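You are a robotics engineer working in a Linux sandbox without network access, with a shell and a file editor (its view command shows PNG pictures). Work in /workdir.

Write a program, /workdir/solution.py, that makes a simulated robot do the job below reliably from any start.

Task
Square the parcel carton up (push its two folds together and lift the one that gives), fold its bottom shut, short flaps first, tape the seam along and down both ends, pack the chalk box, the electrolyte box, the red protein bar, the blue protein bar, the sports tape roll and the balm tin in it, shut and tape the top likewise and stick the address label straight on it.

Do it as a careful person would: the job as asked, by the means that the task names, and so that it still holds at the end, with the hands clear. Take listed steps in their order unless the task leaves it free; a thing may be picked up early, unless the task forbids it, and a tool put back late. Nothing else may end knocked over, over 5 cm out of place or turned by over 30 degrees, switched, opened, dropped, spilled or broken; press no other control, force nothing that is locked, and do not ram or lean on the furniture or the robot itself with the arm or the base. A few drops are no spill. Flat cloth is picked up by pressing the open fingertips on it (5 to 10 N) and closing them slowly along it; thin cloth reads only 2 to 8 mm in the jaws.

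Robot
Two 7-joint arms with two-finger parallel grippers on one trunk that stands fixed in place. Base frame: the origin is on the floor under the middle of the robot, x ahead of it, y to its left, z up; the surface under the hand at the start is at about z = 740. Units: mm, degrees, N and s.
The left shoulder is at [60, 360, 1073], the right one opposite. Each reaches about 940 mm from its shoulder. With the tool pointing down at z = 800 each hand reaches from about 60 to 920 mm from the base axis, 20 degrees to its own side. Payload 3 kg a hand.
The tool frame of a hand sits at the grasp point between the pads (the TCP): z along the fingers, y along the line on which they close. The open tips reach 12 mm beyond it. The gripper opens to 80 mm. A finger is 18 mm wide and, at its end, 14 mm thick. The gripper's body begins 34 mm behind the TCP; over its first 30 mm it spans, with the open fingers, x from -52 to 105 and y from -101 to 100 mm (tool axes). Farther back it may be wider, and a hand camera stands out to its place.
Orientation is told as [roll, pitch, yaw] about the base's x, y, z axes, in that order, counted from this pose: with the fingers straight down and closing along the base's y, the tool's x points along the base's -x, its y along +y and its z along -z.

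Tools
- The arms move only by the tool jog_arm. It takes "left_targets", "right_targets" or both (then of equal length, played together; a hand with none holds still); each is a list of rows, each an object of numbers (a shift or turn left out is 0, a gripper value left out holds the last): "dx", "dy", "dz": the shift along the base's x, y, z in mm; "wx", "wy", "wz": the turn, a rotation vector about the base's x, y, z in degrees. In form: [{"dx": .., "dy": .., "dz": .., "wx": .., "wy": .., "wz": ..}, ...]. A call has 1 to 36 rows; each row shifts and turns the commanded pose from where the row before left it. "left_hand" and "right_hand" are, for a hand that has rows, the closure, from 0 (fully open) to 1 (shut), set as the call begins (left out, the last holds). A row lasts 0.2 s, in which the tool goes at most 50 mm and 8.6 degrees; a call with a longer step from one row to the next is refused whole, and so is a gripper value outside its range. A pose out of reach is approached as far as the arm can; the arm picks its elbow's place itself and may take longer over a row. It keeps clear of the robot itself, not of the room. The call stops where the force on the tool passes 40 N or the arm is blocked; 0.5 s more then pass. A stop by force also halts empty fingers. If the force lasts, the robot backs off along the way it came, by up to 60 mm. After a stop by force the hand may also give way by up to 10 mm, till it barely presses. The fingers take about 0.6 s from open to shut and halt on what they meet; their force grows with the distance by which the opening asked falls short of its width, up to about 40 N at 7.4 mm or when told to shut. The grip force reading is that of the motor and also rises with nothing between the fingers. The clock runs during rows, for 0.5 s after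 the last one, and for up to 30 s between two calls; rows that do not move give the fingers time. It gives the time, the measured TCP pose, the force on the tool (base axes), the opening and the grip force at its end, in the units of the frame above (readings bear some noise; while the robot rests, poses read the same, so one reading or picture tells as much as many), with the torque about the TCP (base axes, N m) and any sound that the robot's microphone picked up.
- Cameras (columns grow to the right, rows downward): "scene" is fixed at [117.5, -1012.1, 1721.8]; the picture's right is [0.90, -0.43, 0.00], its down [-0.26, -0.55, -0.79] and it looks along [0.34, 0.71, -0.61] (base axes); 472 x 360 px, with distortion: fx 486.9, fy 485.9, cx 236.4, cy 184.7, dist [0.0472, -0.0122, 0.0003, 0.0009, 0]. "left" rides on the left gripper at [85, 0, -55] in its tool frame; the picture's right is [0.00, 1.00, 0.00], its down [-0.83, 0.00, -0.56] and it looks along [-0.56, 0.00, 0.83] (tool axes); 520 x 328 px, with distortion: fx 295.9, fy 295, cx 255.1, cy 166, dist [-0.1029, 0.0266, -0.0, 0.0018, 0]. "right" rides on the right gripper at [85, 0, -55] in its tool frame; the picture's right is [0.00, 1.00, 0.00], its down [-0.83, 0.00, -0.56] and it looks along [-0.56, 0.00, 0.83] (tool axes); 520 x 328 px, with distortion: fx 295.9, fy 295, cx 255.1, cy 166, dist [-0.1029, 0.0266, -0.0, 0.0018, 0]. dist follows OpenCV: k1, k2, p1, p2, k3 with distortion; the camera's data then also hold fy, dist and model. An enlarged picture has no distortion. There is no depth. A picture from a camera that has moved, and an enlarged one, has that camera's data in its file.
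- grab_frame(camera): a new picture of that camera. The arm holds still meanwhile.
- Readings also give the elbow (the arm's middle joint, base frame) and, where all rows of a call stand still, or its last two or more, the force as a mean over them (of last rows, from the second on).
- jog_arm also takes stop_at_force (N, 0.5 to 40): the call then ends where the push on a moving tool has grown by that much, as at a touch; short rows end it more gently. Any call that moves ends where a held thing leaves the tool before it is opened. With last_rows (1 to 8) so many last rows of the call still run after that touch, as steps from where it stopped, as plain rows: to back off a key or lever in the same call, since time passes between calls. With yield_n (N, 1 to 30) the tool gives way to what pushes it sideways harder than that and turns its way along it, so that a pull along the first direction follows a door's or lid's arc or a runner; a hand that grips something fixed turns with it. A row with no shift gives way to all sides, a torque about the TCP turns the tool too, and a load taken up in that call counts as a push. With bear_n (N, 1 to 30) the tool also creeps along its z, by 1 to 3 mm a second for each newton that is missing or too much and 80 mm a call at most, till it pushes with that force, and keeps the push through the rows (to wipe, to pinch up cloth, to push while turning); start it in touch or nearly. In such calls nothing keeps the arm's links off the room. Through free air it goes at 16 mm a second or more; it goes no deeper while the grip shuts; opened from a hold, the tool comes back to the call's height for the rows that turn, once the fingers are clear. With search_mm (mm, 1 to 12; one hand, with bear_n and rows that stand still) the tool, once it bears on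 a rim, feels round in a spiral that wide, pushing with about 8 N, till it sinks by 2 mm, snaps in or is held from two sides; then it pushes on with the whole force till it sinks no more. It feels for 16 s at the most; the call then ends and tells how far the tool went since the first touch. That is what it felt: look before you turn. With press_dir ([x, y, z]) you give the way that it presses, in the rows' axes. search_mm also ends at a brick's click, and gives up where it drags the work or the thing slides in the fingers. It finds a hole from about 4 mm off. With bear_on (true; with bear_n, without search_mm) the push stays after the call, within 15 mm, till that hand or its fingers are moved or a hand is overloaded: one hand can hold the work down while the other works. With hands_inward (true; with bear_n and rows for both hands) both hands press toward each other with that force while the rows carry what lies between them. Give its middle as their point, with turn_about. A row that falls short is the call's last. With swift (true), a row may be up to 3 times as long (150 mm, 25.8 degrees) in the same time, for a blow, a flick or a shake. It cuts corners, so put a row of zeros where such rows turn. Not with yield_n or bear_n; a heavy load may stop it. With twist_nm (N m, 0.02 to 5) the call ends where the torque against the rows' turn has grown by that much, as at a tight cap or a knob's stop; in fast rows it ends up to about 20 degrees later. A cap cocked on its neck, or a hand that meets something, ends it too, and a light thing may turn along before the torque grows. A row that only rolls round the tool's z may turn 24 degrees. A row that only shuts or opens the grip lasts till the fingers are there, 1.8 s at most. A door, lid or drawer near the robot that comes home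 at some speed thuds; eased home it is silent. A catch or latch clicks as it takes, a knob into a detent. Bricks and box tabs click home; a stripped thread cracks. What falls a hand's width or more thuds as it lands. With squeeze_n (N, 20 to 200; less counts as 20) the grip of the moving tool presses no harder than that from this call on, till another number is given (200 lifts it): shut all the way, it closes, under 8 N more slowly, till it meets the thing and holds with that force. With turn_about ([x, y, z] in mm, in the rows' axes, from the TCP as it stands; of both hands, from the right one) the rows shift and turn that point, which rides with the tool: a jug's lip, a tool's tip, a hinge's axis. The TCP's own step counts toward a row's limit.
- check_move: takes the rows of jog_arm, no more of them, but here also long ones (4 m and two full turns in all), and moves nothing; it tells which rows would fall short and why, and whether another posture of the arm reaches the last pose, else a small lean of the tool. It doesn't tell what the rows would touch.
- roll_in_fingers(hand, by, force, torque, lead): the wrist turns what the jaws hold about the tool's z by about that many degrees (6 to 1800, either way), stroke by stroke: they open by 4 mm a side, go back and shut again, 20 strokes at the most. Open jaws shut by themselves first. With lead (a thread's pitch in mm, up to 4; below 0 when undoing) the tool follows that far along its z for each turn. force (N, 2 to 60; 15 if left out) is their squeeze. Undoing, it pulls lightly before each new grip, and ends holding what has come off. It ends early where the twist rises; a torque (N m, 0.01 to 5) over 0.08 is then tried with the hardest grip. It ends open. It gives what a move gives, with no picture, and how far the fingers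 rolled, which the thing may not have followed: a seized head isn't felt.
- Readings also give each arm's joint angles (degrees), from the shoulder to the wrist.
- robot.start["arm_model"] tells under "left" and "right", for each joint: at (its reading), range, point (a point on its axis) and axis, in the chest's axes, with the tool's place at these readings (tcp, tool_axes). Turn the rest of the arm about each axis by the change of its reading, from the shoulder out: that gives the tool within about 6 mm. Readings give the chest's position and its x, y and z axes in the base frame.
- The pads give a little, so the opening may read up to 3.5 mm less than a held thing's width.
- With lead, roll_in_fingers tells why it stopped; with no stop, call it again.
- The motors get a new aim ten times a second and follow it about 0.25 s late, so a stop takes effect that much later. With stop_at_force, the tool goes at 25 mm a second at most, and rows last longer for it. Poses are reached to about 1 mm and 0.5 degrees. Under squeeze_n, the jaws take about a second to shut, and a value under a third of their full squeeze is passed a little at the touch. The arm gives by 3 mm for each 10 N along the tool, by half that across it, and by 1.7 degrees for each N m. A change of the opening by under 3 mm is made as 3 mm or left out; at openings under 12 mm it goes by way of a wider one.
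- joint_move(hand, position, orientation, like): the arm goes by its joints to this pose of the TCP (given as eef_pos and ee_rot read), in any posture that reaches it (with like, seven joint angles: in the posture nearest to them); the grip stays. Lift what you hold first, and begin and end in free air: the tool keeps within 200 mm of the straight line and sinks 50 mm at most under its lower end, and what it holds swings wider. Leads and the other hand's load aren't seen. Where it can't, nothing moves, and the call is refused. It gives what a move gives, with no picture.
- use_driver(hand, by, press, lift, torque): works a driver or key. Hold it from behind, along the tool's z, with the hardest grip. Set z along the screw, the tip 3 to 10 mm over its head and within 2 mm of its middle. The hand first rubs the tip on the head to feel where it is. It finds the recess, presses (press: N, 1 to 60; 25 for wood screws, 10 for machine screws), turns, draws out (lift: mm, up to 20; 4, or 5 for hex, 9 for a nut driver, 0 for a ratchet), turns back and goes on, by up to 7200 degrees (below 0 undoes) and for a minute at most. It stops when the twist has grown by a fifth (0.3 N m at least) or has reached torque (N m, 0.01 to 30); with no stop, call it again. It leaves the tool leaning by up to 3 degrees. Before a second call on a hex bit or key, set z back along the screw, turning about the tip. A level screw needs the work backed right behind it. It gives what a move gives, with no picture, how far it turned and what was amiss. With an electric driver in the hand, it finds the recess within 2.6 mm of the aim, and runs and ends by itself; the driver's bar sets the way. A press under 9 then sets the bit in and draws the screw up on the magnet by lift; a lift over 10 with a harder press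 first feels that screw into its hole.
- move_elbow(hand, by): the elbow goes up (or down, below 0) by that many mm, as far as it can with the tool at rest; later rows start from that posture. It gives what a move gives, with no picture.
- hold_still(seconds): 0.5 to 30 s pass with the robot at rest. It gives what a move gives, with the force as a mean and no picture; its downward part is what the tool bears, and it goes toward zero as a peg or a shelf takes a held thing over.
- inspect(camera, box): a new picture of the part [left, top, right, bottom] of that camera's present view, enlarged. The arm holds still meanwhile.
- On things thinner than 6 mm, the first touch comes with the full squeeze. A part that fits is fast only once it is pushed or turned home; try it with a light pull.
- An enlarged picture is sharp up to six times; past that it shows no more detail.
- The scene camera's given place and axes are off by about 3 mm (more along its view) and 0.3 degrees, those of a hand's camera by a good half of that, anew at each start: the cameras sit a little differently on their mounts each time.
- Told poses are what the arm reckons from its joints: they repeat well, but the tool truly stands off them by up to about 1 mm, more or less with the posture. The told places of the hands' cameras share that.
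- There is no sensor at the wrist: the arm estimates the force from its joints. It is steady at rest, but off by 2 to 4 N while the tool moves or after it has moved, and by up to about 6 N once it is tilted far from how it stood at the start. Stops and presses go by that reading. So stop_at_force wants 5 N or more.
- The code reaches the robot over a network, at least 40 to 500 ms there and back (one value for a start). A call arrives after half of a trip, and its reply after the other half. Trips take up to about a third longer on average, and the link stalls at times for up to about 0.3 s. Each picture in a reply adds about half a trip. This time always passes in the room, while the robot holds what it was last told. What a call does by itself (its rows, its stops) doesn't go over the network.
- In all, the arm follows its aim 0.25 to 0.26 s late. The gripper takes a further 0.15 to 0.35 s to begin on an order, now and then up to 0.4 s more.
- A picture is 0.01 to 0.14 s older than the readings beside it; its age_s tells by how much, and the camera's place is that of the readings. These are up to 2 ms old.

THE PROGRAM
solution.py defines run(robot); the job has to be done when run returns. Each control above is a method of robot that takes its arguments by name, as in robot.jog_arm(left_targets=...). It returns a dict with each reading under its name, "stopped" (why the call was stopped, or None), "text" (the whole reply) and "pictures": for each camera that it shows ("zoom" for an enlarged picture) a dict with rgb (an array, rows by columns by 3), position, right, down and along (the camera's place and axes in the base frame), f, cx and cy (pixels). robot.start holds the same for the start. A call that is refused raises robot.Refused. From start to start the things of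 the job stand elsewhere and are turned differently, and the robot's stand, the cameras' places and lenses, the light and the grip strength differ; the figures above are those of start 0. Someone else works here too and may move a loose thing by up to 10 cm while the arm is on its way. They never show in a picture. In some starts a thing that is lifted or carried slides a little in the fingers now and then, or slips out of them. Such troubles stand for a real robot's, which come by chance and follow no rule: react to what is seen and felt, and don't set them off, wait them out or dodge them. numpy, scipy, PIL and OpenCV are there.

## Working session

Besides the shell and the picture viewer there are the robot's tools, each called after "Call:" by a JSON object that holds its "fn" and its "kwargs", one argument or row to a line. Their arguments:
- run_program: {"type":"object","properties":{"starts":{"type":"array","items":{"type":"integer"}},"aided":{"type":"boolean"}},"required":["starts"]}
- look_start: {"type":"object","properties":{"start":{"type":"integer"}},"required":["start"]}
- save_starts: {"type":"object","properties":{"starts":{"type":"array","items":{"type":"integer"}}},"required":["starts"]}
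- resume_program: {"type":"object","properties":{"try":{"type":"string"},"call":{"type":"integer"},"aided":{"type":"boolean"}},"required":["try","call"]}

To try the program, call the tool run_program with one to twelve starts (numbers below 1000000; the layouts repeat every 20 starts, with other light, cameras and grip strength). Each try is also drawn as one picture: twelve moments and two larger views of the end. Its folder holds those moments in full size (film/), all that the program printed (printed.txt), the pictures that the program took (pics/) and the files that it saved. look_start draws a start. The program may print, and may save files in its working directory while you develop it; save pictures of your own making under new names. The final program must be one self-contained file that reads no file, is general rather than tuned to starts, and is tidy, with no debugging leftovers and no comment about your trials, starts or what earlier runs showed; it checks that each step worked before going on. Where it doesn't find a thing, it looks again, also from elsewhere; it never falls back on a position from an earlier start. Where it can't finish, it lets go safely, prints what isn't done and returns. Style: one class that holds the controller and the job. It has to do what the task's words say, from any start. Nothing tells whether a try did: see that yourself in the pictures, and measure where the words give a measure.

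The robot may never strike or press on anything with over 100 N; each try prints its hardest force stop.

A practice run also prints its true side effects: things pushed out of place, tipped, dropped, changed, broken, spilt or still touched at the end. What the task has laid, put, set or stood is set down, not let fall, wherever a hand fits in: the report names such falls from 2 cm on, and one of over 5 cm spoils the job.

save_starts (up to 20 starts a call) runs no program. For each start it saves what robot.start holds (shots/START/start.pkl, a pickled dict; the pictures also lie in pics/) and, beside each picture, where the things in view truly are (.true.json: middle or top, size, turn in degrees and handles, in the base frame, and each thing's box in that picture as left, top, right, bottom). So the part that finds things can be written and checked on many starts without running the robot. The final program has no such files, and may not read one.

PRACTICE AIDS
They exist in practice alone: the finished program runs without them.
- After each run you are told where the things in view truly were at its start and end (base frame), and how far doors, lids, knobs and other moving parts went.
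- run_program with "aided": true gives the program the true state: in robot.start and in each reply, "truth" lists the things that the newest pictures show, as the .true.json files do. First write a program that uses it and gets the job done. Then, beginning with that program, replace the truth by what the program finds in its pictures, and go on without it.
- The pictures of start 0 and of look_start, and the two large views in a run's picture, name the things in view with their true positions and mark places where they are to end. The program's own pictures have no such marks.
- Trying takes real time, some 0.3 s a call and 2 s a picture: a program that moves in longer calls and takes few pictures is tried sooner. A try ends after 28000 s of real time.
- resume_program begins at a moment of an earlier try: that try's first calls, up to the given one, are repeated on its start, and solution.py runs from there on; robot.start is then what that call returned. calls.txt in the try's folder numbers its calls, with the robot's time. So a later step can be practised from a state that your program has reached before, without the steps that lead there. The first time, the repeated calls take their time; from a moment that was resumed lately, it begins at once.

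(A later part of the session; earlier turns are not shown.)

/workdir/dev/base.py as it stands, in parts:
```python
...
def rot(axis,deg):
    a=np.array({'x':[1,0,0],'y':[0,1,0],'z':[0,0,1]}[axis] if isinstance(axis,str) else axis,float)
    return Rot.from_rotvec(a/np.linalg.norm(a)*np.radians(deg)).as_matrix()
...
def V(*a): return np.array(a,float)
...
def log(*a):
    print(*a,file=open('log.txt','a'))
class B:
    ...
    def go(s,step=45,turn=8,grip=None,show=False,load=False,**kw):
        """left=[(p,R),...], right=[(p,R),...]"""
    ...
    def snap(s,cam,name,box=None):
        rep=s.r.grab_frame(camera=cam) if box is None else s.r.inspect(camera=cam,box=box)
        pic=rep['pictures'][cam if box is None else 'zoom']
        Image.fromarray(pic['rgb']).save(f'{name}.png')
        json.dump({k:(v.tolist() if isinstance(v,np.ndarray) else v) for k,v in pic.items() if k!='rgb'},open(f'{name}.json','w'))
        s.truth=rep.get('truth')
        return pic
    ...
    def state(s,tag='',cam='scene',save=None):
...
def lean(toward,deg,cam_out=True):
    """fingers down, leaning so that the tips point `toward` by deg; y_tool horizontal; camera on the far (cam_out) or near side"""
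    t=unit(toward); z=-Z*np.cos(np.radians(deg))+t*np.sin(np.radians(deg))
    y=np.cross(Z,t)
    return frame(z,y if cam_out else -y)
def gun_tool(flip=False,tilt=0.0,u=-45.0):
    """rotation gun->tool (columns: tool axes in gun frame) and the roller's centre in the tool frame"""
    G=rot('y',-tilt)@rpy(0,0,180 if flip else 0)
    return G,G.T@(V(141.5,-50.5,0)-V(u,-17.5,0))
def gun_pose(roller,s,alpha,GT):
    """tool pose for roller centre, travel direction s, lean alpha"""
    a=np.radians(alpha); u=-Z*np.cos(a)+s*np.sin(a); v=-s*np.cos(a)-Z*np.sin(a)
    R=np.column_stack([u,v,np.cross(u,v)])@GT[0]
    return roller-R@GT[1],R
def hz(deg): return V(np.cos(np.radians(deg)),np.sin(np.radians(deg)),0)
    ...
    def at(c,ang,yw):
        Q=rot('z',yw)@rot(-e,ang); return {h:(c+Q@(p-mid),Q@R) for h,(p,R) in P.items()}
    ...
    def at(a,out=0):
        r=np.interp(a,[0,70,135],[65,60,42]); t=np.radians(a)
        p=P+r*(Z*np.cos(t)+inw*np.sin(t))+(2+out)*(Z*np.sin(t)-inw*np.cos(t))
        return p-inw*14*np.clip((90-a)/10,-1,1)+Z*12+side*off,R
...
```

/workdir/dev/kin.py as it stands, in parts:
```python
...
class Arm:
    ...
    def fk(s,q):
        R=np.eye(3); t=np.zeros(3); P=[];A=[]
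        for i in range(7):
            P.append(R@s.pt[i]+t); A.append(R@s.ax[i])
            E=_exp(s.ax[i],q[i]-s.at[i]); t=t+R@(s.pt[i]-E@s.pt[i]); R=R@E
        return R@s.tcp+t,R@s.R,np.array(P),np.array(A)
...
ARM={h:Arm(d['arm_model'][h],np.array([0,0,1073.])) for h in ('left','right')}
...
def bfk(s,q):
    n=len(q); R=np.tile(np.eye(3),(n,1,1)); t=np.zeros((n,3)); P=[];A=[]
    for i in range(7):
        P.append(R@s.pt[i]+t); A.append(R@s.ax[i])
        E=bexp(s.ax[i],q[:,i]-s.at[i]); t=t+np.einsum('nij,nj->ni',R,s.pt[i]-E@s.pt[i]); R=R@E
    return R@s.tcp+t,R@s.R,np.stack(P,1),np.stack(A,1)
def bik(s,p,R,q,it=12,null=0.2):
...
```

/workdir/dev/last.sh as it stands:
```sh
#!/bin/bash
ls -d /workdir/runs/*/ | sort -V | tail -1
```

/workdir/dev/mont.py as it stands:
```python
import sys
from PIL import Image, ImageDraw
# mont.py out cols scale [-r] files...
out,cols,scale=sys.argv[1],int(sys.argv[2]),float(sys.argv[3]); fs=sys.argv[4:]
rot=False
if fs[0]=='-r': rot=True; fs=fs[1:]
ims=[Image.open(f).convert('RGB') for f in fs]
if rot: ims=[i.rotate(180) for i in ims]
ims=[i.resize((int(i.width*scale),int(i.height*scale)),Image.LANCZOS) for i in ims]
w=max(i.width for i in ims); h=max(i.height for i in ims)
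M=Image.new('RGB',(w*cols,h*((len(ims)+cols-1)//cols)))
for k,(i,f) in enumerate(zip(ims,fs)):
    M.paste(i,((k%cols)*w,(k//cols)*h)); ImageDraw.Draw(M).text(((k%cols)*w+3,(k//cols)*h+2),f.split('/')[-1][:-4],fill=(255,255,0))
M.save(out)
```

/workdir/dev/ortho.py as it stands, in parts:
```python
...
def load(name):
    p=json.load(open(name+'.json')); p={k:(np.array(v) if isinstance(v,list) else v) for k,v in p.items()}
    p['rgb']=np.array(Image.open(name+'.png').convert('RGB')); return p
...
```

Call:
{"fn": "resume_program", "kwargs": {
  "try": "040_start2",
  "call": 125,
  "aided": true
}}

```text
start 2: the program ran to its end; ended at 191 s after 18 calls; force stops 0; side effects: parcel gun is still touched; picture: runs/042_start2/film.png
truly, at the start (base frame, mm): parcel carton middle [638.0, 65.0, 742.0], turned -90.0 degrees; chalk box middle [781.0, 230.0, 757.0], turned -137.0 degrees; parcel carton inside top [593.0, 65.0, 828.0], turned -90.0 degrees; electrolyte box middle [664.0, 394.0, 753.0], turned -116.0 degrees; red protein bar middle [500.0, 233.0, 749.0], turned -135.0 degrees; blue protein bar middle [462.0, 345.0, 749.0], turned 85.0 degrees; sports tape roll middle [777.0, 352.0, 752.0], turned -139.0 degrees; balm tin middle [608.0, 276.0, 751.0], turned 174.0 degrees; address label middle [713.0, -465.0, 815.0], turned -90.0 degrees; red tape gun middle [637.0, -306.0, 769.0], turned 2.0 degrees; parcel carton back wall middle [638.0, -105.0, 752.0], turned to 178.0 degrees (shut 90.0, open 0.0); parcel carton back top flap middle [732.0, -105.0, 752.0], turned to 0.0 degrees (shut 90.0, open 0.0); parcel carton back bottom flap middle [544.0, -105.0, 752.0], turned to 0.0 degrees (shut 90.0, open 0.0); label feeder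 middle [739.0, -465.0, 777.0], turned -90.0 degrees; parcel carton front top flap middle [732.0, 65.0, 742.0], turned to 0.0 degrees (shut 90.0, open 0.0); parcel carton front bottom flap middle [544.0, 65.0, 742.0], turned to 0.0 degrees (shut 90.0, open 0.0)
truly, at the end (base frame, mm): parcel carton middle [516.0, -29.0, 876.0], turned -88.0 degrees; chalk box middle [781.0, 231.0, 757.0], turned -138.0 degrees; parcel carton inside top [603.0, -26.0, 921.0], turned -88.0 degrees; electrolyte box middle [664.0, 394.0, 753.0], turned -116.0 degrees; red protein bar middle [500.0, 233.0, 749.0], turned -135.0 degrees; sports tape roll middle [777.0, 352.0, 752.0], turned -139.0 degrees; balm tin middle [608.0, 276.0, 751.0], turned 174.0 degrees; address label middle [713.0, -465.0, 815.0], turned -90.0 degrees; red tape gun middle [596.0, 179.0, 1006.0], turned -89.0 degrees; parcel carton left wall middle [598.0, 96.0, 876.0], turned to 89.6 degrees (shut 90.0, open 0.0); parcel carton left bottom flap middle [600.0, 52.0, 923.0], turned to 90.0 degrees (shut 90.0, open 0.0); parcel carton left top flap middle [598.0, 96.0, 787.0], turned to 0.0 degrees (shut 90.0, open 0.0); parcel carton front bottom flap middle [559.0, -27.0, 927.0], turned to 90.2 degrees (shut 90.0, open 0.0); parcel carton back bottom flap middle [646.0, -25.0, 927.0], turned to 90.3 degrees (shut 90.0, open 0.0); parcel carton back wall middle [689.0, -24.0, 876.0], turned to 90.4 degrees (shut 90.0, open 0.0); parcel carton right bottom flap middle [606.0, -105.0, 923.0], turned to 90.0 degrees (shut 90.0, open 0.0)
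truly, parts that move: parcel carton back wall turns from 90 (shut) to 0 (open) degrees: 178 at the start, 90.4 to 178 on the way, 90.4 at the end; parcel carton back top flap turns from 90 (shut) to 0 (open) degrees: 0 at the start, 0 to 0 on the way, 0 at the end; parcel carton back bottom flap turns from 90 (shut) to 0 (open) degrees: 0 at the start, 0 to 90.3 on the way, 90.3 at the end; parcel carton front top flap turns from 90 (shut) to 0 (open) degrees: 0 at the start, 0 to 0 on the way, 0 at the end; parcel carton front bottom flap turns from 90 (shut) to 0 (open) degrees: 0 at the start, 0 to 90.2 on the way, 90.2 at the end; parcel carton left bottom flap turns from 90 (shut) to 0 (open) degrees: 90 at the start, 90 to 90 on the way, 90 at the end; parcel carton right bottom flap turns from 90 (shut) to 0 (open) degrees: 90 at the start, 90 to 90 on the way, 90 at the end; parcel carton left wall turns from 90 (shut) to 0 (open) degrees: 89.6 at the start, 89.6 to 89.6 on the way, 89.6 at the end
```

```bash
cd /workdir && D=$(dev/last.sh) && cat $D/log.txt && python3 dev/mont.py /tmp/m.png 3 1 $D/{view,lean,e45,e90,w25,w55}.png
```

```text
view c [516.0, -24.0, 876.0] -88.0 90 fbf=90.2 kbf=90.3 kw=90.4 lbf=90.0 lw=89.6 rbf=90.0 rw=89.6 FL [-1, -3, 2] FR [2, 0, 4]
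      ([602.0, -7.0, 1070.0], 97.0, 89) [0.38, -0.07, -0.12] 22.0 [] None
[-31.3, 42.5, -10.8, 116.1, 75.3, 127.7, 18.0]
lean c [516.0, -24.0, 876.0] -88.0 90 fbf=90.2 kbf=90.3 kw=90.4 lbf=90.0 lw=89.6 rbf=90.0 FL [-1, -4, 2] FR [1, -1, 1]
      ([597.0, 148.0, 1075.0], -89.0, 89) [-0.47, -0.15, -0.09] 22.0 ['heard: rip'] [602.0, -20.0, 921.0]
[63.3, 32.5, -7.7, 86.9, -83.8, 63.7, -111.8]
e45 c [516.0, -26.0, 876.0] -88.0 90 fbf=90.2 kbf=90.3 kw=90.4 lbf=90.0 lw=89.6 rbf=90.0 FL [-1, -4, 2] FR [2, -1, -4]
      ([596.0, 178.0, 1067.0], -89.0, 89) [0.29, 0.01, -0.2] 22.0 [] [602.0, -22.0, 921.0]
e90 c [516.0, -27.0, 876.0] -88.0 90 fbf=90.2 kbf=90.3 kw=90.4 lbf=90.0 lw=89.6 rbf=90.0 FL [-1, -4, 2] FR [3, -1, -3]
      ([596.0, 181.0, 1061.0], -89.0, 89) [0.24, 0.16, -0.25] 22.0 [] [602.0, -23.0, 921.0]
w25 c [516.0, -29.0, 876.0] -88.0 90 fbf=90.2 kbf=90.3 kw=90.4 lbf=90.0 lw=89.6 rbf=90.0 FL [-1, -4, 2] FR [1, 0, -2]
      ([596.0, 179.0, 1036.0], -89.0, 89) [0.31, 0.19, -0.2] 22.0 [] [603.0, -26.0, 921.0]
w55 c [516.0, -29.0, 876.0] -88.0 90 fbf=90.2 kbf=90.3 kw=90.4 lbf=90.0 lw=89.6 rbf=90.0 FL [-1, -4, 2] FR [2, 1, -3]
      ([596.0, 179.0, 1006.0], -89.0, 89) [0.3, 0.07, -0.38] 22.0 [] [603.0, -26.0, 921.0]
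[64.1, 42.7, -7.2, 79.8, -84.1, 64.8, -109.4]
```

View /tmp/m.png

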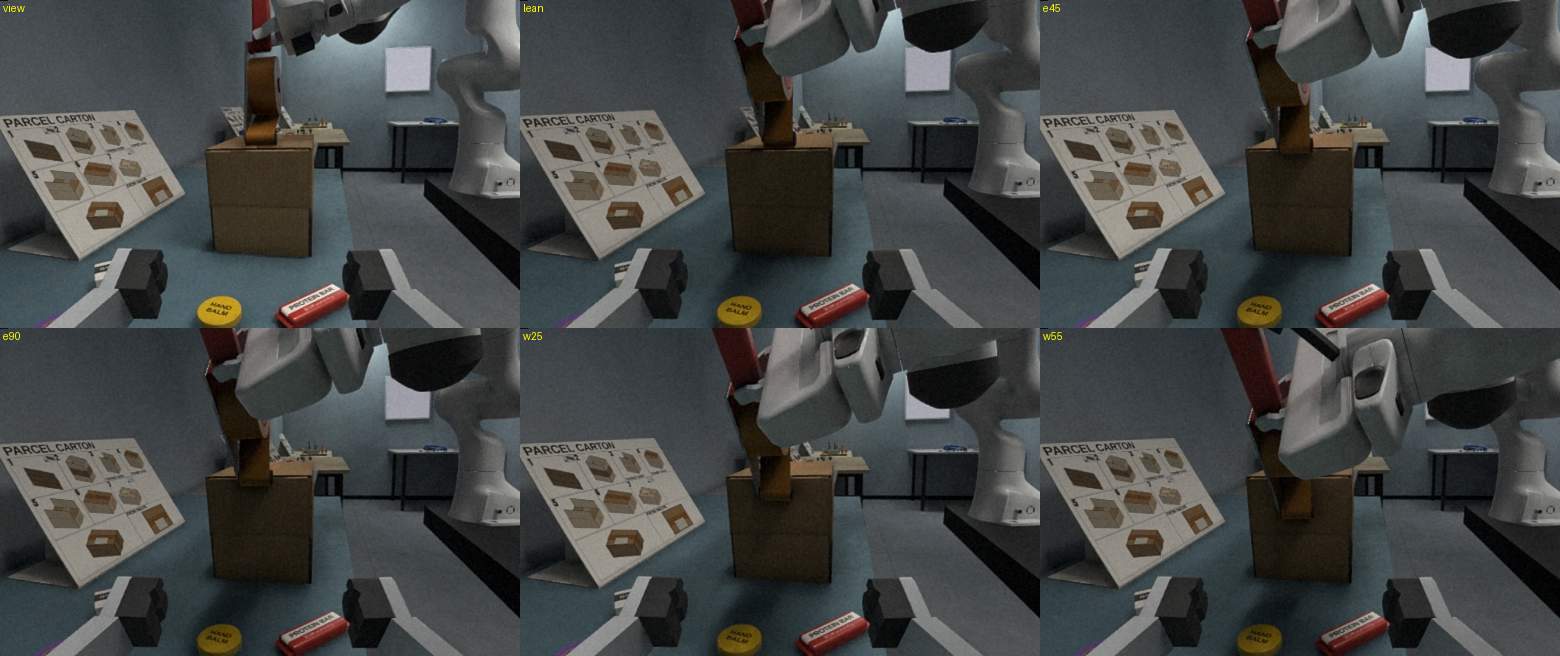

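```bash
cd /workdir && tail -25 runs/042_start2/calls.txt | cut -c1-150; cat > dev/e1.py <<'EOF'
def run(robot):
    b=B(robot); GT=gun_tool(tilt=19.5)
    s=hz(92.2); W=V(607,-143,929)-s*1.75
    P=lambda a,h,al=5: gun_pose(W+s*a+Z*h,s,al,GT)
    def st(tag,pic=True):
        snd=[l for l in b.last['text'].split('\n') if 'heard' in l]
        T=b.state(tag); g=T.get('red tape gun'); log('     ',g and (g['centre'],g['yaw'],g['tilt']),b.last['right_ft_torque'],b.last['right_opening'],snd,T['parcel carton inside']['top'] if 'parcel carton inside' in T else None)
        if pic: b.snap('left',tag,box=[150,60,370,270])
    b.cmd['right']=P(255,-55,-47)
    for i,(a,h) in enumerate(((265,-55),(280,-50),(300,-30),(310,20),(310,80))):
        b.go(right=P(a,h,-47),step=5,load=True); st(f'p{i}')
    log(b.last['text'])
    b.go(right=P(150,150,-20),load=True); st('p5')
EOF
cat dev/base.py dev/e1.py > solution.py
```

```text
119 168.5 s inspect
120 170.2 s jog_arm
121 170.3 s grab_frame
122 170.4 s inspect
123 172.2 s jog_arm
124 172.3 s grab_frame
125 172.4 s inspect
126 179.0 s jog_arm
127 179.1 s grab_frame
128 179.3 s grab_frame
129 181.7 s jog_arm
130 181.8 s grab_frame
131 182.0 s grab_frame
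132 184.7 s jog_arm
133 184.8 s grab_frame
134 185.0 s grab_frame
135 186.6 s jog_arm
136 186.7 s grab_frame
137 186.9 s grab_frame
138 188.6 s jog_arm
139 188.7 s grab_frame
140 188.9 s grab_frame
141 190.8 s jog_arm
142 190.9 s grab_frame
143 191.2 s grab_frame
```

Call:
{"fn": "resume_program", "kwargs": {
  "try": "042_start2",
  "call": 143,
  "aided": true
}}

```text
start 2: the program ran to its end; ended at 206 s after 18 calls; force stops 0; side effects: parcel gun is still touched; picture: runs/043_start2/film.png
truly, at the start (base frame, mm): parcel carton middle [638.0, 65.0, 742.0], turned -90.0 degrees; chalk box middle [781.0, 230.0, 757.0], turned -137.0 degrees; parcel carton inside top [593.0, 65.0, 828.0], turned -90.0 degrees; electrolyte box middle [664.0, 394.0, 753.0], turned -116.0 degrees; red protein bar middle [500.0, 233.0, 749.0], turned -135.0 degrees; blue protein bar middle [462.0, 345.0, 749.0], turned 85.0 degrees; sports tape roll middle [777.0, 352.0, 752.0], turned -139.0 degrees; balm tin middle [608.0, 276.0, 751.0], turned 174.0 degrees; address label middle [713.0, -465.0, 815.0], turned -90.0 degrees; red tape gun middle [637.0, -306.0, 769.0], turned 2.0 degrees; parcel carton back wall middle [638.0, -105.0, 752.0], turned to 178.0 degrees (shut 90.0, open 0.0); parcel carton back top flap middle [732.0, -105.0, 752.0], turned to 0.0 degrees (shut 90.0, open 0.0); parcel carton back bottom flap middle [544.0, -105.0, 752.0], turned to 0.0 degrees (shut 90.0, open 0.0); label feeder middle [739.0, -465.0, 777.0], turned -90.0 degrees; parcel carton front top flap middle [732.0, 65.0, 742.0], turned to 0.0 degrees (shut 90.0, open 0.0); parcel carton front bottom flap middle [544.0, 65.0, 742.0], turned to 0.0 degrees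 (shut 90.0, open 0.0)
truly, at the end (base frame, mm): parcel carton middle [516.0, -29.0, 876.0], turned -88.0 degrees; chalk box middle [781.0, 231.0, 757.0], turned -138.0 degrees; electrolyte box middle [664.0, 394.0, 753.0], turned -116.0 degrees; red protein bar middle [500.0, 233.0, 749.0], turned -135.0 degrees; blue protein bar middle [462.0, 345.0, 749.0], turned 85.0 degrees; sports tape roll middle [777.0, 352.0, 752.0], turned -139.0 degrees; balm tin middle [608.0, 276.0, 751.0], turned 174.0 degrees; address label middle [713.0, -465.0, 815.0], turned -90.0 degrees; red tape gun middle [604.0, 7.0, 1227.0], turned -90.0 degrees; parcel carton left bottom flap middle [600.0, 52.0, 923.0], turned to 90.0 degrees (shut 90.0, open 0.0); parcel carton back bottom flap middle [646.0, -25.0, 927.0], turned to 90.3 degrees (shut 90.0, open 0.0); parcel carton front bottom flap middle [559.0, -27.0, 927.0], turned to 90.2 degrees (shut 90.0, open 0.0); parcel carton right bottom flap middle [606.0, -105.0, 923.0], turned to 90.0 degrees (shut 90.0, open 0.0); parcel carton left wall middle [598.0, 96.0, 876.0], turned to 89.6 degrees (shut 90.0, open 0.0); parcel carton back wall middle [689.0, -24.0, 876.0], turned to 90.4 degrees (shut 90.0, open 0.0); parcel carton left top flap middle [598.0, 96.0, 787.0], turned to 0.0 degrees (shut 90.0, open 0.0)
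truly, parts that move: parcel carton back wall turns from 90 (shut) to 0 (open) degrees: 178 at the start, 90.4 to 178 on the way, 90.4 at the end; parcel carton back top flap turns from 90 (shut) to 0 (open) degrees: 0 at the start, 0 to 0 on the way, 0 at the end; parcel carton back bottom flap turns from 90 (shut) to 0 (open) degrees: 0 at the start, 0 to 90.3 on the way, 90.3 at the end; parcel carton front top flap turns from 90 (shut) to 0 (open) degrees: 0 at the start, 0 to 0 on the way, 0 at the end; parcel carton front bottom flap turns from 90 (shut) to 0 (open) degrees: 0 at the start, 0 to 90.2 on the way, 90.2 at the end; parcel carton left bottom flap turns from 90 (shut) to 0 (open) degrees: 90 at the start, 90 to 90 on the way, 90 at the end; parcel carton right bottom flap turns from 90 (shut) to 0 (open) degrees: 90 at the start, 90 to 90 on the way, 90 at the end; parcel carton left wall turns from 90 (shut) to 0 (open) degrees: 89.6 at the start, 89.6 to 89.6 on the way, 89.6 at the end
```

```bash
cd /workdir && D=$(dev/last.sh) && cat $D/log.txt && python3 dev/mont.py /tmp/m.png 3 1 $D/p{0,1,2,3,4,5}.png
```

```text
p0 c [516.0, -29.0, 876.0] -88.0 90 fbf=90.2 kbf=90.3 kw=90.4 lbf=90.0 lw=89.6 rbf=90.0 FL [0, -4, 2] FR [2, 0, -4]
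      ([595.0, 189.0, 1006.0], -89.0, 89) [0.26, 0.01, -0.3] 22.0 [] [603.0, -26.0, 921.0]
p1 c [516.0, -29.0, 876.0] -88.0 90 fbf=90.2 kbf=90.3 kw=90.4 lbf=90.0 lw=89.6 FL [0, -4, 2] FR [1, 0, -4]
      ([596.0, 204.0, 1010.0], -89.0, 89) [0.31, -0.07, -0.4] 22.0 [] [603.0, -26.0, 921.0]
p2 c [516.0, -29.0, 876.0] -88.0 90 fbf=90.2 kbf=90.3 kw=90.4 lbf=90.0 lw=89.6 FL [0, -4, 2] FR [1, 0, -5]
      ([595.0, 223.0, 1030.0], -89.0, 89) [0.19, -0.1, -0.31] 22.0 [] [603.0, -26.0, 921.0]
p3 c [516.0, -29.0, 876.0] -88.0 90 fbf=90.2 kbf=90.3 kw=90.4 lbf=90.0 lw=89.6 FL [0, -4, 2] FR [2, 1, -6]
      ([594.0, 234.0, 1081.0], -89.0, 89) [0.2, -0.32, -0.35] 22.0 [] [603.0, -26.0, 921.0]
p4 c [516.0, -29.0, 876.0] -88.0 90 fbf=90.2 kbf=90.3 kw=90.4 lbf=90.0 lw=89.6 FL [-1, -4, 1] FR [1, 1, -7]
      ([595.0, 234.0, 1140.0], -89.0, 89) [0.22, -0.25, -0.48] 22.0 ['heard: snap'] [603.0, -26.0, 921.0]
clock: 202.9
left_eef_pos: [508.2, 475.5, 933.8]
left_ee_rot: [-173.3, 66.9, -70.3]
left_wrist_force: [-0.6, -4.3, 1.4]
left_ft_torque: [-0.09, 0.12, -0.2]
left_opening: 64.5
left_grasp_force: 0.0
left_joint angles: [-31.3, 42.4, -10.8, 116.1, 75.2, 127.6, 17.9]
left_elbow: [284.9, 515.0, 1251.9]
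right_eef_pos: [592.4, 278.9, 1159.5]
right_ee_rot: [72.7, 39.7, -113.9]
right_wrist_force: [1.1, 1.3, -6.7]
right_ft_torque: [0.22, -0.25, -0.48]
right_opening: 22.0
right_grasp_force: 23.3
right_joint angles: [64.1, 46.3, -4.4, 57.3, -77.2, 70.7, -129.0]
right_elbow: [189.9, -106.0, 1232.1]
right joints allow a turn about the tool's z of: [250.0, -80.0]
chest position: [0.2, 0.0, 1073.0]
chest axes: [[1.0, 0.0, -0.0001], [0.0, 1.0, -0.0001], [0.0001, 0.0001, 1.0]]
heard: snap
p5 c [516.0, -29.0, 876.0] -88.0 90 fbf=90.2 kbf=90.3 kw=90.4 lbf=90.0 lw=89.6 rbf=90.0 FL [0, -5, 1] FR [2, -1, -4]
      ([604.0, 7.0, 1227.0], -90.0, 89) [0.25, 0.09, -0.14] 22.0 [] None
```

View /tmp/m.png

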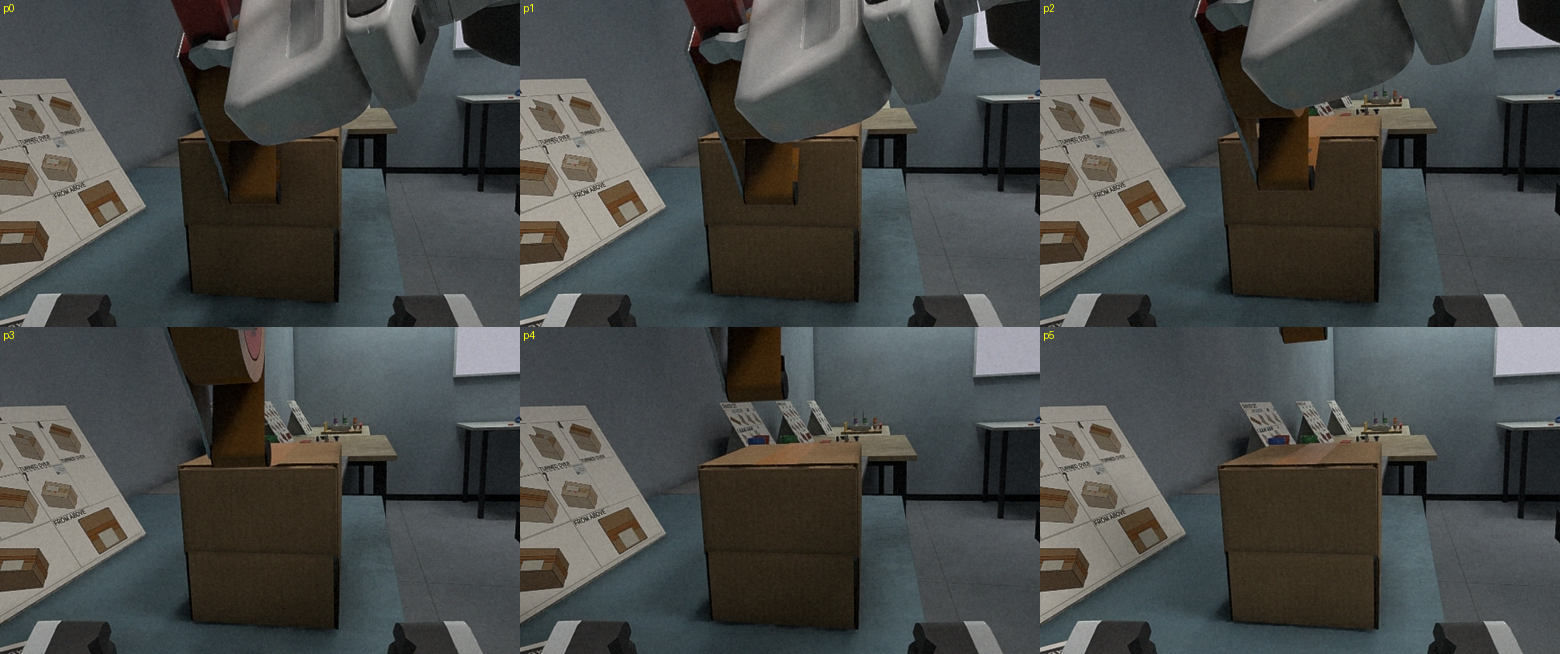

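View /workdir/runs/043_start2/film.png

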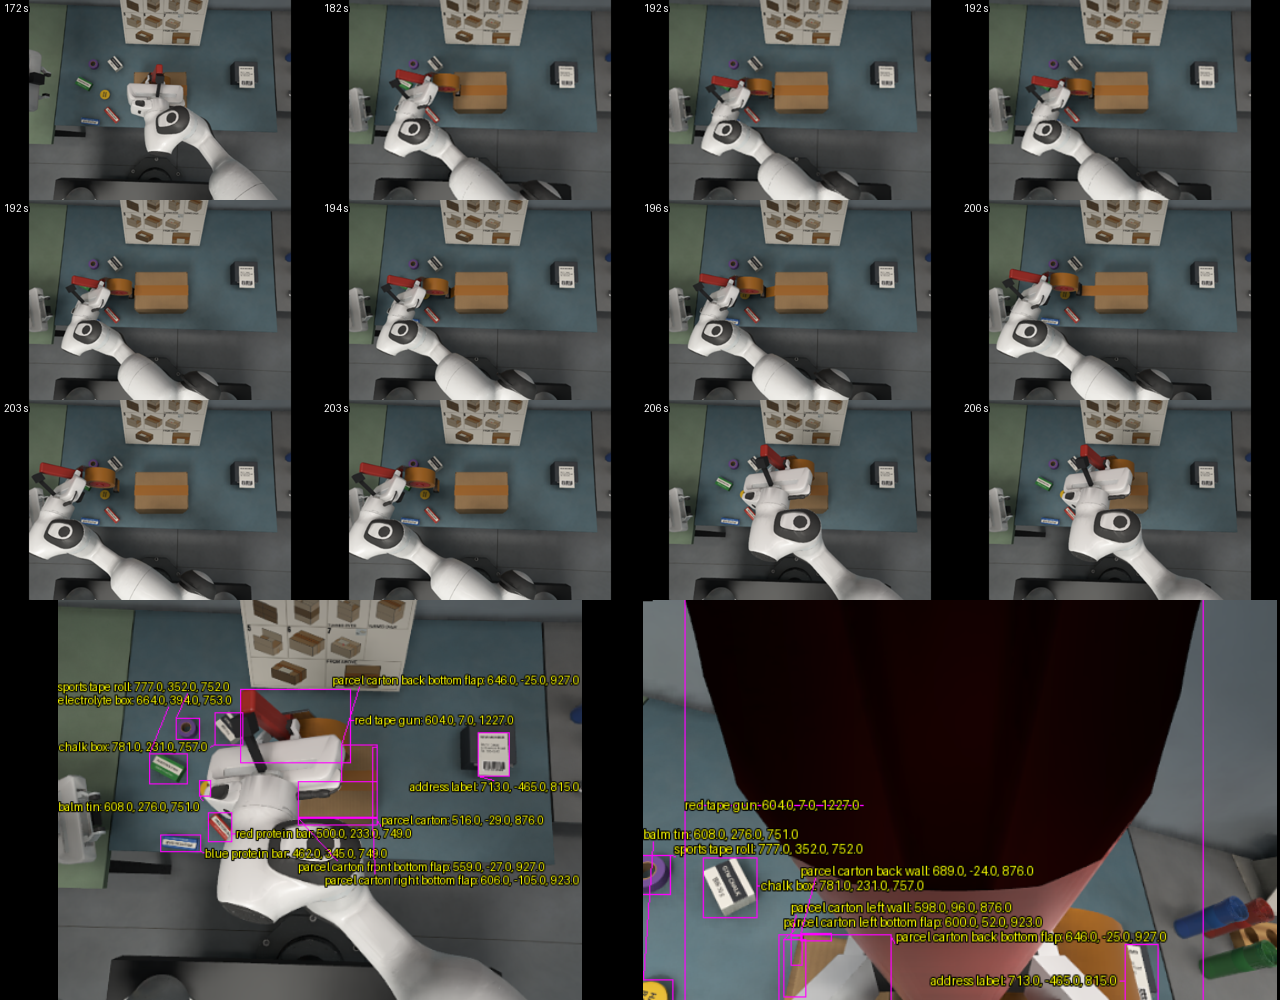

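```bash
cd /workdir
python3 -c "
import pickle,numpy as np
np.set_printoptions(suppress=True,precision=2,linewidth=150)
d=pickle.load(open('shots/0/start.pkl','rb'))
for h in ('left','right'):
  m=d['arm_model'][h]
  for k,v in m.items(): print(h,k,np.array(v).tolist())
import json
for i in range(20):
  T={t['name']:t for t in json.load(open(f'shots/{i}/pics/000_scene.true.json'))} if False else None
"; ls shots/0 shots/0/pics; python3 - <<'EOF'
import json,glob,numpy as np
for i in range(20):
    T={}
    for f in glob.glob(f'/workdir/shots/{i}/**/*.true.json',recursive=True):
        j=json.load(open(f)); j=j if isinstance(j,list) else j.get('things',j)
        for t in j: T[t['name']]=t
    c=T['parcel carton']; e=np.array([np.cos(np.radians(c['yaw'])),np.sin(np.radians(c['yaw']))]); f=np.array(c['centre'][:2])+85*e
    g=T.get('red tape gun'); l=T.get('address label')
    it=[tuple(int(x) for x in T[n]['centre'][:2]) for n in ('chalk box','electrolyte box','red protein bar','blue protein bar','sports tape roll','balm tin') if n in T]
    print(i,'flat',f.round().astype(int),int(c['yaw']),'gun',g and ([int(x) for x in g['centre'][:2]],int(g['yaw'])),'lab',l and ([int(x) for x in l['centre'][:2]],int(l['yaw'])),sorted(it,key=lambda p:p[1]))
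EOF
```

```text
left at [1.29, -12.35, 0.11, 143.59, -0.06, 48.71, 1.34]
left range [[-164.0, 164.0], [-99.0, 99.0], [-164.0, 164.0], [6.0, 174.0], [-164.0, 164.0], [-33.0, 179.0], [-209.0, 119.0]]
left point [[60.0, 360.0, 0.0], [60.0, 360.0, 0.0], [-7.6, 361.5, 308.7], [73.0, 359.5, 326.3], [416.0, 351.3, 135.3], [416.0, 351.3, 135.3], [504.1, 349.2, 28.3]]
left axis [[0.0, 0.0, -1.0], [0.0225, 0.9997, 0.0], [0.2139, -0.0048, -0.9768], [0.0244, 0.9997, 0.0004], [-0.7518, 0.0181, 0.6592], [0.0251, 0.9997, 0.0012], [-0.0009, -0.0012, 1.0]]
left slides [False, False, False, False, False, False, False]
left tcp [504.2, 349.3, -71.7]
left tool_axes [[-1.0, 0.0018, -0.0009], [0.0018, 1.0, 0.0012], [0.0009, 0.0012, -1.0]]
right at [30.84, -3.15, 4.28, 127.99, 0.32, 55.28, 34.98]
right range [[-164.0, 164.0], [-99.0, 99.0], [-164.0, 164.0], [6.0, 174.0], [-164.0, 164.0], [-33.0, 179.0], [-209.0, 119.0]]
right point [[60.0, -360.0, 0.0], [60.0, -360.0, 0.0], [45.1, -368.9, 315.5], [112.5, -321.5, 320.0], [409.2, -113.6, 168.3], [409.2, -113.6, 168.3], [481.1, -63.4, 61.1]]
right axis [[0.0, 0.0, 1.0], [-0.5126, 0.8586, 0.0], [-0.0471, -0.0281, 0.9985], [-0.5752, 0.818, -0.0041], [0.6726, 0.4701, -0.5715], [-0.5726, 0.8198, 0.0005], [-0.0023, -0.001, -1.0]]
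right slides [False, False, False, False, False, False, False]
right tcp [480.9, -63.5, -38.9]
right tool_axes [[-1.0, 0.0008, 0.0023], [0.0008, 1.0, -0.001], [-0.0023, -0.001, -1.0]]
shots/0:
pics
start.pkl

shots/0/pics:
000_left.json
000_left.png
000_left.true.json
000_right.json
000_right.png
000_right.true.json
000_scene.json
000_scene.png
000_scene.true.json
0 flat [536  23] -73 gun None lab ([665, -468], -75) [(691, 191), (706, 300), (543, 334), (642, 392), (786, 417), (580, 470)]
1 flat [546 -82] -90 gun ([530, -363], -13) lab None [(753, 55), (511, 180), (404, 189), (708, 193), (513, 303), (510, 398)]
2 flat [638 -20] -90 gun ([637, -306], 2) lab ([713, -465], -90) [(781, 230), (500, 233), (608, 276), (462, 345), (777, 352), (664, 394)]
3 flat [615 -64] -81 gun None lab ([641, -514], -85) [(363, 53), (404, 171), (512, 212), (758, 235), (477, 374), (559, 391)]
4 flat [488 -20] -90 gun None lab ([563, -465], -90) [(570, 239), (677, 268), (513, 369), (626, 402), (410, 431), (519, 475)]
5 flat [611 -55] -96 gun None lab ([633, -514], -107) [(808, 212), (535, 228), (708, 267), (727, 390), (538, 422), (645, 424)]
6 flat [438 -20] -90 gun None lab ([513, -465], -90) [(661, 186), (439, 227), (598, 275), (304, 367), (440, 392), (588, 417)]
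7 flat [460  28] -87 gun None lab ([458, -406], -94) [(623, 224), (390, 329), (633, 379), (520, 412), (302, 433), (395, 511)]
8 flat [622 -46] -117 gun None lab ([794, -465], -93) [(822, 171), (500, 251), (722, 309), (549, 341), (561, 460), (732, 475)]
9 flat [438  30] -90 gun None lab ([513, -415], -90) [(640, 169), (417, 302), (529, 316), (308, 375), (589, 455), (390, 461)]
10 flat [588 -70] -90 gun ([587, -356], 2) lab ([663, -515], -90) [(784, 39), (683, 218), (548, 220), (742, 323), (449, 349), (573, 413)]
11 flat [ 511 -137] -77 gun None lab ([570, -622], -68) [(731, 18), (649, 121), (470, 218), (674, 249), (555, 301), (417, 349)]
12 flat [601 -47] -81 gun None lab ([777, -462], -122) [(508, 217), (616, 245), (877, 270), (737, 275), (505, 341), (565, 428)]
13 flat [398 -26] -85 gun None lab ([549, -471], -87) [(609, -71), (301, 271), (468, 274), (428, 339), (556, 387), (416, 454)]
14 flat [513  46] -75 gun ([613, -200], -5) lab ([562, -397], -70) [(708, 189), (533, 369), (382, 434), (738, 461), (542, 520), (433, 574)]
15 flat [596 -98] -58 gun ([673, -353], 3) lab ([545, -510], -111) [(803, 107), (687, 169), (591, 251), (441, 266), (491, 371), (665, 428)]
16 flat [488 -20] -90 gun None lab ([563, -465], -90) [(720, 254), (347, 294), (645, 397), (370, 416), (559, 424), (460, 467)]
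17 flat [533  14] -93 gun None lab ([645, -463], -73) [(656, 265), (500, 342), (640, 416), (442, 434), (532, 481), (700, 521)]
18 flat [542  56] -83 gun None lab ([691, -513], -108) [(758, 43), (754, 200), (747, 308), (568, 330), (461, 391), (664, 421)]
19 flat [547  29] -79 gun None lab ([655, -490], -85) [(749, 205), (402, 268), (639, 383), (336, 393), (423, 409), (533, 442)]
```

```bash
cd /workdir && cat > dev/col.py <<'EOF'
import numpy as np
from kin import *
from base import *
def seg(a,b,n): return a[:,None]+(b-a)[:,None]*np.linspace(0,1,n)[None,:,None]
HAND=np.array([[0,y,z,32] for y in (-72,-36,0,36,72) for z in (-62,-78)]+[[92,0,-65,22],[60,0,-85,10],[-36,0,-62,20],[0,0,-5,14],[55,0,-125,32]],float)
def spheres(arm,q):
    """(n,k,3) centres and (k,) radii"""
    x,R,P,A=bfk(arm,q); fd=P[:,4]-P[:,3]; f=A[:,4]*np.sign((A[:,4]*fd).sum(1))[:,None]; z=R[:,:,2]
    parts=[(seg(P[:,0]-V(0,0,300),P[:,0],4),68),(seg(P[:,0]-A[:,1]*60,P[:,0]+A[:,1]*60,2),62),(seg(P[:,0],P[:,0]+(P[:,2]-P[:,0])*.8,4),60),
      (seg(P[:,3]-A[:,3]*50,P[:,3]+A[:,3]*50,3),60),(seg(P[:,4]-f*340,P[:,4]-f*210,3),60),(seg(P[:,4]-f*170+A[:,5]*65,P[:,4]-f*50+A[:,5]*80,3),36),
      (seg(P[:,4]-A[:,5]*5,P[:,4]+A[:,5]*70,2),54),(seg(x-z*245,x-z*130,3),48)]
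    C=np.concatenate([p for p,r in parts]+[x[:,None]+np.einsum('nij,kj->nki',R,HAND[:,:3])],1)
    return C,np.concatenate([np.full(p.shape[1],r) for p,r in parts]+[HAND[:,3]])
GUN=np.array([[u,-17.5,0,20] for u in (-140,-110,-80,-50)]+[[35+28*np.cos(t),8.5+28*np.sin(t),0,36] for t in np.arange(6)*1.047]+[[135,-40,0,28],[95,-30,0,30]],float)
def gun_spheres(roller,s,alpha):
    a=np.radians(alpha); u=-Z*np.cos(a)+s*np.sin(a); v=-s*np.cos(a)-Z*np.sin(a)
    return roller+(GUN[:,:3]-V(141.5,-50.5,0))@np.array([u,v,np.cross(u,v)]),GUN[:,3]
def gap(Ca,ra,Cb,rb):
    return (np.linalg.norm(Ca[...,:,None,:]-Cb[...,None,:,:],axis=-1)-ra[:,None]-rb[None,:]).min((-1,-2))
def follow(h,path,q0=None,null=0.03):
    s=ARM[h]; q=s.at[None].copy() if q0 is None else np.radians(q0).reshape(-1,7)
    x,R,_,_=s.fk(q[0]); p=x; out=[];E=[]
    for p1,R1 in path:
        rv=Rot.from_matrix(R1@R.T).as_rotvec(); k=int(max(1,np.linalg.norm(p1-p)/50,np.linalg.norm(rv)/0.2))
        for i in range(1,k+1): q,e,P=bik(s,p+(p1-p)*i/k,Rot.from_rotvec(rv*i/k).as_matrix()@R,q,it=6,null=null)
        out.append(q[0]); E.append(e[0]); p,R=p1,R1
    return np.array(out),np.array(E)
def postures(h,p,R,n=40,seed=0,null=0.03):
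    s=ARM[h]; q=np.random.default_rng(seed).uniform(s.lo*0.7,s.hi*0.7,(n,7)); q[:,0]*=.6; q[:,2]*=.6
    q,e,P=bik(s,p,R,q,it=40,null=null); m=np.degrees(np.minimum(q-s.lo,s.hi-q)).min(1)
    ok=(e<1)&(P[:,3,2]>1050); return q[ok],m[ok]
def carry(h,path,q,null=0.03):
    s=ARM[h]; p,R=path[0]; out=[]; m=np.full(len(q),99.)
    for p1,R1 in path:
        rv=Rot.from_matrix(R1@R.T).as_rotvec(); k=int(max(1,np.linalg.norm(p1-p)/60,np.linalg.norm(rv)/0.25))
        for i in range(1,k+1):
            q,e,P=bik(s,p+(p1-p)*i/k,Rot.from_rotvec(rv*i/k).as_matrix()@R,q,it=6,null=null)
            m=np.minimum(m,np.degrees(np.minimum(q-s.lo,s.hi-q)).min(1)-np.maximum(0,e-1))
        out.append(q); p,R=p1,R1
    return np.array(out),m
EOF
cat > dev/k1.py <<'EOF'
from col import *
import sys
GT=gun_tool(tilt=19.5)
for top in (929,845):
 for xc,yc in ((450,-30),(520,-30),(590,-30)):
  for sig in (90,120,135,150,165,180):
    s=hz(sig); t=np.cross(s,Z); c=V(xc,yc,top)
    W=[(-135,-55,5),(-135,12,5),(-60,12,0),(-20,12,-20),(40,12,-45),(120,12,-45),(135,0,-47),(135,-55,-47),(145,-55,-25)]
    path=[gun_pose(c+s*a+Z*h,s,al,GT) for a,h,al in W]
    q,m=postures('right',*path[0])
    if len(q)==0: print(top,xc,sig,'none'); continue
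    Q,m=carry('right',path,q); i=m.argmax(); Q=Q[:,i]
    C,r=spheres(ARM['right'],Q); G=[gun_spheres(c+s*a+Z*h,s,al) for a,h,al in W]
    C=np.concatenate([C,np.array([g[0] for g in G])],1); r=np.r_[r,G[0][1]]
    selfc=gap(C[:,-35:],r[-35:],C[:,:10],r[:10]).min()
    res=[]
    for w,u in ((70,90),(70,0),(70,-60)):
      for ln in (0,25,45,65):
        for az in ((0,) if ln==0 else (-60,-30,0,30,60)):
          for co in (True,False):
            R=lean(rot('z',az)@-t,ln,co); p=c+t*w+s*u+Z*15
            ql,ml=postures('left',p,R,n=8)
            ql=ql[ml>12]; ml=ml[ml>12]
            if len(ql)==0: continue
            Cl,rl=spheres(ARM['left'],ql)
            g=gap(Cl[:,None],rl,C[None,3:],r).min(1); j=g.argmax(); res.append((round(g[j]),u,ln,az,co,round(ml[j]),np.degrees(ql[j]).round().astype(int).tolist()))
    res.sort(reverse=True)
    print(top,xc,sig,'Rmargin %.0f self %.0f'%(m[i],selfc),np.degrees(Q[[0,-2]]).round().astype(int).tolist(),res[:1],flush=True)
EOF
cd dev && time python3 k1.py
```

```text
929 450 90 Rmargin 12 self 80 [[1, -35, 23, 162, -141, 19, -14], [-64, -48, 121, 99, -48, 53, -112]] [(15, 0, 25, 0, True, 62, [29, 29, 9, 95, 11, 77, -147])]
929 450 120 Rmargin 9 self 120 [[-88, 61, 97, 146, -155, 22, -79], [-67, -12, 142, 128, -99, 55, -89]] [(38, 0, 65, 0, True, 49, [-17, 50, 50, 95, 19, 85, -124])]
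929 450 135 Rmargin 12 self 147 [[-68, -53, 78, 147, 136, 72, 75], [-18, -83, 102, 132, 125, -1, 99]] [(40, -60, 65, -30, True, 34, [-3, 65, 50, 65, 7, 106, -123])]
929 450 150 Rmargin 12 self 94 [[123, -60, -102, 111, -151, -15, -93], [119, -20, -44, 158, -137, 55, -85]] [(40, -60, 65, -30, True, 57, [21, 42, 1, 85, 46, 102, -140])]
929 450 165 Rmargin 1 self 30 [[-60, 93, 89, 124, -62, 23, -208], [-52, 67, 103, 172, -162, 57, -122]] [(40, -60, 65, -30, True, 67, [18, 32, 1, 102, 54, 89, -139])]
929 450 180 Rmargin -23 self 14 [[-42, 40, 71, 113, 51, 40, 72], [-102, 45, 160, 174, 163, 28, -50]] [(40, -60, 65, -30, True, 53, [-38, 40, 62, 121, 36, 56, -124])]
929 520 90 Rmargin 21 self 129 [[20, -20, -1, 153, -143, 28, -23], [38, 42, 37, 90, -103, 90, -106]] [(10, 90, 25, 0, True, 62, [-2, 37, 35, 90, -7, 81, -146])]
929 520 120 Rmargin 11 self 154 [[103, -63, -90, 133, -153, 19, -85], [123, 24, -59, 123, -100, 40, -85]] [(37, 0, 45, 0, True, 48, [-14, 51, 52, 85, 1, 81, -117])]
929 520 135 Rmargin 12 self 189 [[-83, -37, 90, 133, 130, 62, 67], [-29, -82, 98, 125, 150, 4, 68]] [(39, -60, 65, 0, True, 37, [-15, 62, 53, 78, 16, 80, -113])]
929 520 150 Rmargin 4 self 118 [[136, -60, -111, 92, -152, -24, -89], [128, -23, -64, 153, -149, 51, -87]] [(40, -60, 65, -30, True, 42, [13, 57, 11, 59, 40, 108, -131])]
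929 520 165 Rmargin -7 self 53 [[-108, -47, 105, 110, 119, 91, 69], [-2, -73, 85, 164, 164, 45, 33]] [(40, -60, 65, -30, True, 56, [14, 43, 3, 84, 51, 94, -134])]
929 520 180 Rmargin 5 self 32 [[-32, 47, 62, 98, 42, 44, 79], [-99, 39, 145, 169, 146, 29, -45]] [(40, -60, 65, -30, True, 67, [12, 32, 4, 103, 61, 81, -135])]
929 590 90 Rmargin 21 self 152 [[74, -16, -57, 143, -143, 33, -35], [77, 45, -26, 81, -72, 59, -110]] [(-16, 90, 25, 30, True, 60, [23, 39, -2, 80, 21, 79, -136])]
929 590 120 Rmargin 13 self 238 [[-87, -34, 96, 128, 138, 45, 66], [-59, -72, 109, 96, 141, -17, 68]] [(36, 90, 65, 0, True, 38, [-16, 61, 47, 71, 11, 102, -124])]
929 590 135 Rmargin 15 self 173 [[-50, 59, 71, 97, -149, -10, -89], [-7, 16, 69, 134, -137, 52, -88]] [(38, 0, 65, 0, True, 35, [-16, 64, 51, 72, 15, 86, -114])]
929 590 150 Rmargin 3 self 142 [[128, -89, -93, 106, -65, 18, -201], [140, -63, -88, 149, -161, 59, -121]] [(39, -60, 65, 0, True, 49, [16, 50, 0, 73, 61, 88, -125])]
929 590 165 Rmargin 2 self 94 [[-19, 38, 41, 92, 65, 44, 72], [-13, -42, 72, 158, 162, 48, 1]] [(40, -60, 65, -30, True, 41, [11, 58, 7, 57, 48, 102, -125])]
929 590 180 Rmargin 14 self 78 [[-21, 55, 55, 77, 35, 52, 85], [-86, 37, 125, 160, 134, 26, -44]] [(40, -60, 65, -30, True, 56, [8, 43, 7, 85, 57, 85, -129])]
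845 450 90 Rmargin 10 self 56 [[-14, -25, 45, 164, -147, 33, 3], [-66, -58, 124, 98, -45, 50, -107]] [(34, 90, 45, 0, True, 48, [27, 41, 0, 91, 18, 90, -161])]
845 450 120 Rmargin 6 self 112 [[-63, -54, 89, 155, 157, 60, 69], [-44, -78, 116, 101, 144, -27, 78]] [(6, 90, 25, 0, True, 47, [77, 27, -50, 127, 48, 62, -156])]
845 450 135 Rmargin 6 self 104 [[-72, 78, 79, 131, -158, 11, -101], [3, 38, 75, 146, -137, 86, -91]] [(40, -60, 65, -30, True, 27, [-1, 72, 47, 63, 3, 103, -127])]
845 450 150 Rmargin 3 self 78 [[-56, 72, 72, 113, -152, -10, -106], [-17, 44, 86, 160, -155, 80, -96]] [(40, -60, 65, -30, True, 49, [23, 50, -1, 83, 47, 97, -145])]
845 450 165 Rmargin -33 self 30 [[-100, -49, 106, 125, 124, 92, 59], [13, -93, 113, 163, 164, 34, 56]] [(40, -60, 65, -30, True, 58, [14, 41, 6, 101, 52, 83, -144])]
845 450 180 Rmargin -56 self 0 [[143, -48, -116, 113, 51, 36, 64], [93, -28, -43, 174, 159, 49, -59]] [(40, -60, 65, -30, True, 55, [-25, 44, 47, 118, 40, 54, -134])]
845 520 90 Rmargin 15 self 94 [[82, -18, -63, 157, -149, 48, -26], [88, 49, -32, 89, -68, 59, -101]] [(14, 0, 25, 0, True, 51, [21, 48, 16, 78, 2, 76, -147])]
845 520 120 Rmargin 1 self 171 [[-81, -41, 97, 142, 152, 55, 59], [-51, -83, 110, 97, 156, -19, 66]] [(32, 90, 45, 0, True, 61, [19, 34, 1, 103, 33, 78, -148])]
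845 520 135 Rmargin 9 self 145 [[-62, 76, 76, 116, -155, 4, -101], [-6, 44, 74, 142, -147, 81, -96]] [(39, -60, 65, 0, True, 28, [-13, 71, 52, 75, 11, 77, -116])]
845 520 150 Rmargin -6 self 115 [[-44, 70, 66, 94, -150, -20, -102], [-26, 50, 82, 156, -164, 72, -102]] [(40, -60, 65, -30, True, 34, [16, 65, 7, 56, 41, 105, -135])]
845 520 165 Rmargin -48 self 77 [[60, 43, -56, 109, 116, 83, 59], [93, -8, -34, 165, 164, 55, -53]] [(40, -60, 65, -30, True, 48, [18, 51, -2, 82, 54, 92, -140])]
845 520 180 Rmargin 4 self 22 [[151, -54, -122, 98, 42, 41, 71], [104, -28, -67, 170, 144, 45, -58]] [(40, -60, 65, -30, True, 58, [8, 41, 9, 101, 59, 75, -140])]
845 590 90 Rmargin 11 self 153 [[113, -14, -96, 144, -153, 43, -24], [88, 59, -44, 80, -56, 49, -108]] [(7, 90, 25, -30, True, 28, [25, 53, 4, 66, -4, 86, -181])]
845 590 120 Rmargin 2 self 184 [[-65, 75, 78, 119, -162, 19, -89], [4, 50, 64, 121, -141, 82, -101]] [(36, 90, 65, 0, True, 31, [-14, 68, 45, 69, 7, 98, -127])]
845 590 135 Rmargin 7 self 173 [[-51, 74, 71, 98, -151, -5, -101], [-11, 49, 72, 136, -154, 74, -101]] [(38, 0, 65, 0, True, 27, [-14, 72, 50, 69, 10, 83, -117])]
845 590 150 Rmargin -23 self 151 [[-29, 72, 57, 68, -152, -32, -94], [-30, 53, 79, 148, -164, 62, -104]] [(39, -60, 65, 0, True, 41, [15, 58, 2, 70, 60, 84, -129])]
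845 590 165 Rmargin -12 self 99 [[-131, -51, 129, 92, 117, 83, 65], [-72, 2, 122, 157, 164, 53, -46]] [(40, -60, 65, -30, True, 32, [10, 67, 10, 54, 45, 98, -129])]
845 590 180 Rmargin 11 self 78 [[43, 60, -50, 75, 114, 93, 68], [103, -15, -69, 163, 134, 51, -43]] [(40, -60, 65, -30, True, 48, [15, 51, -1, 82, 62, 85, -135])]
real	0m44.490s
user	0m43.960s
sys	0m0.676s
```

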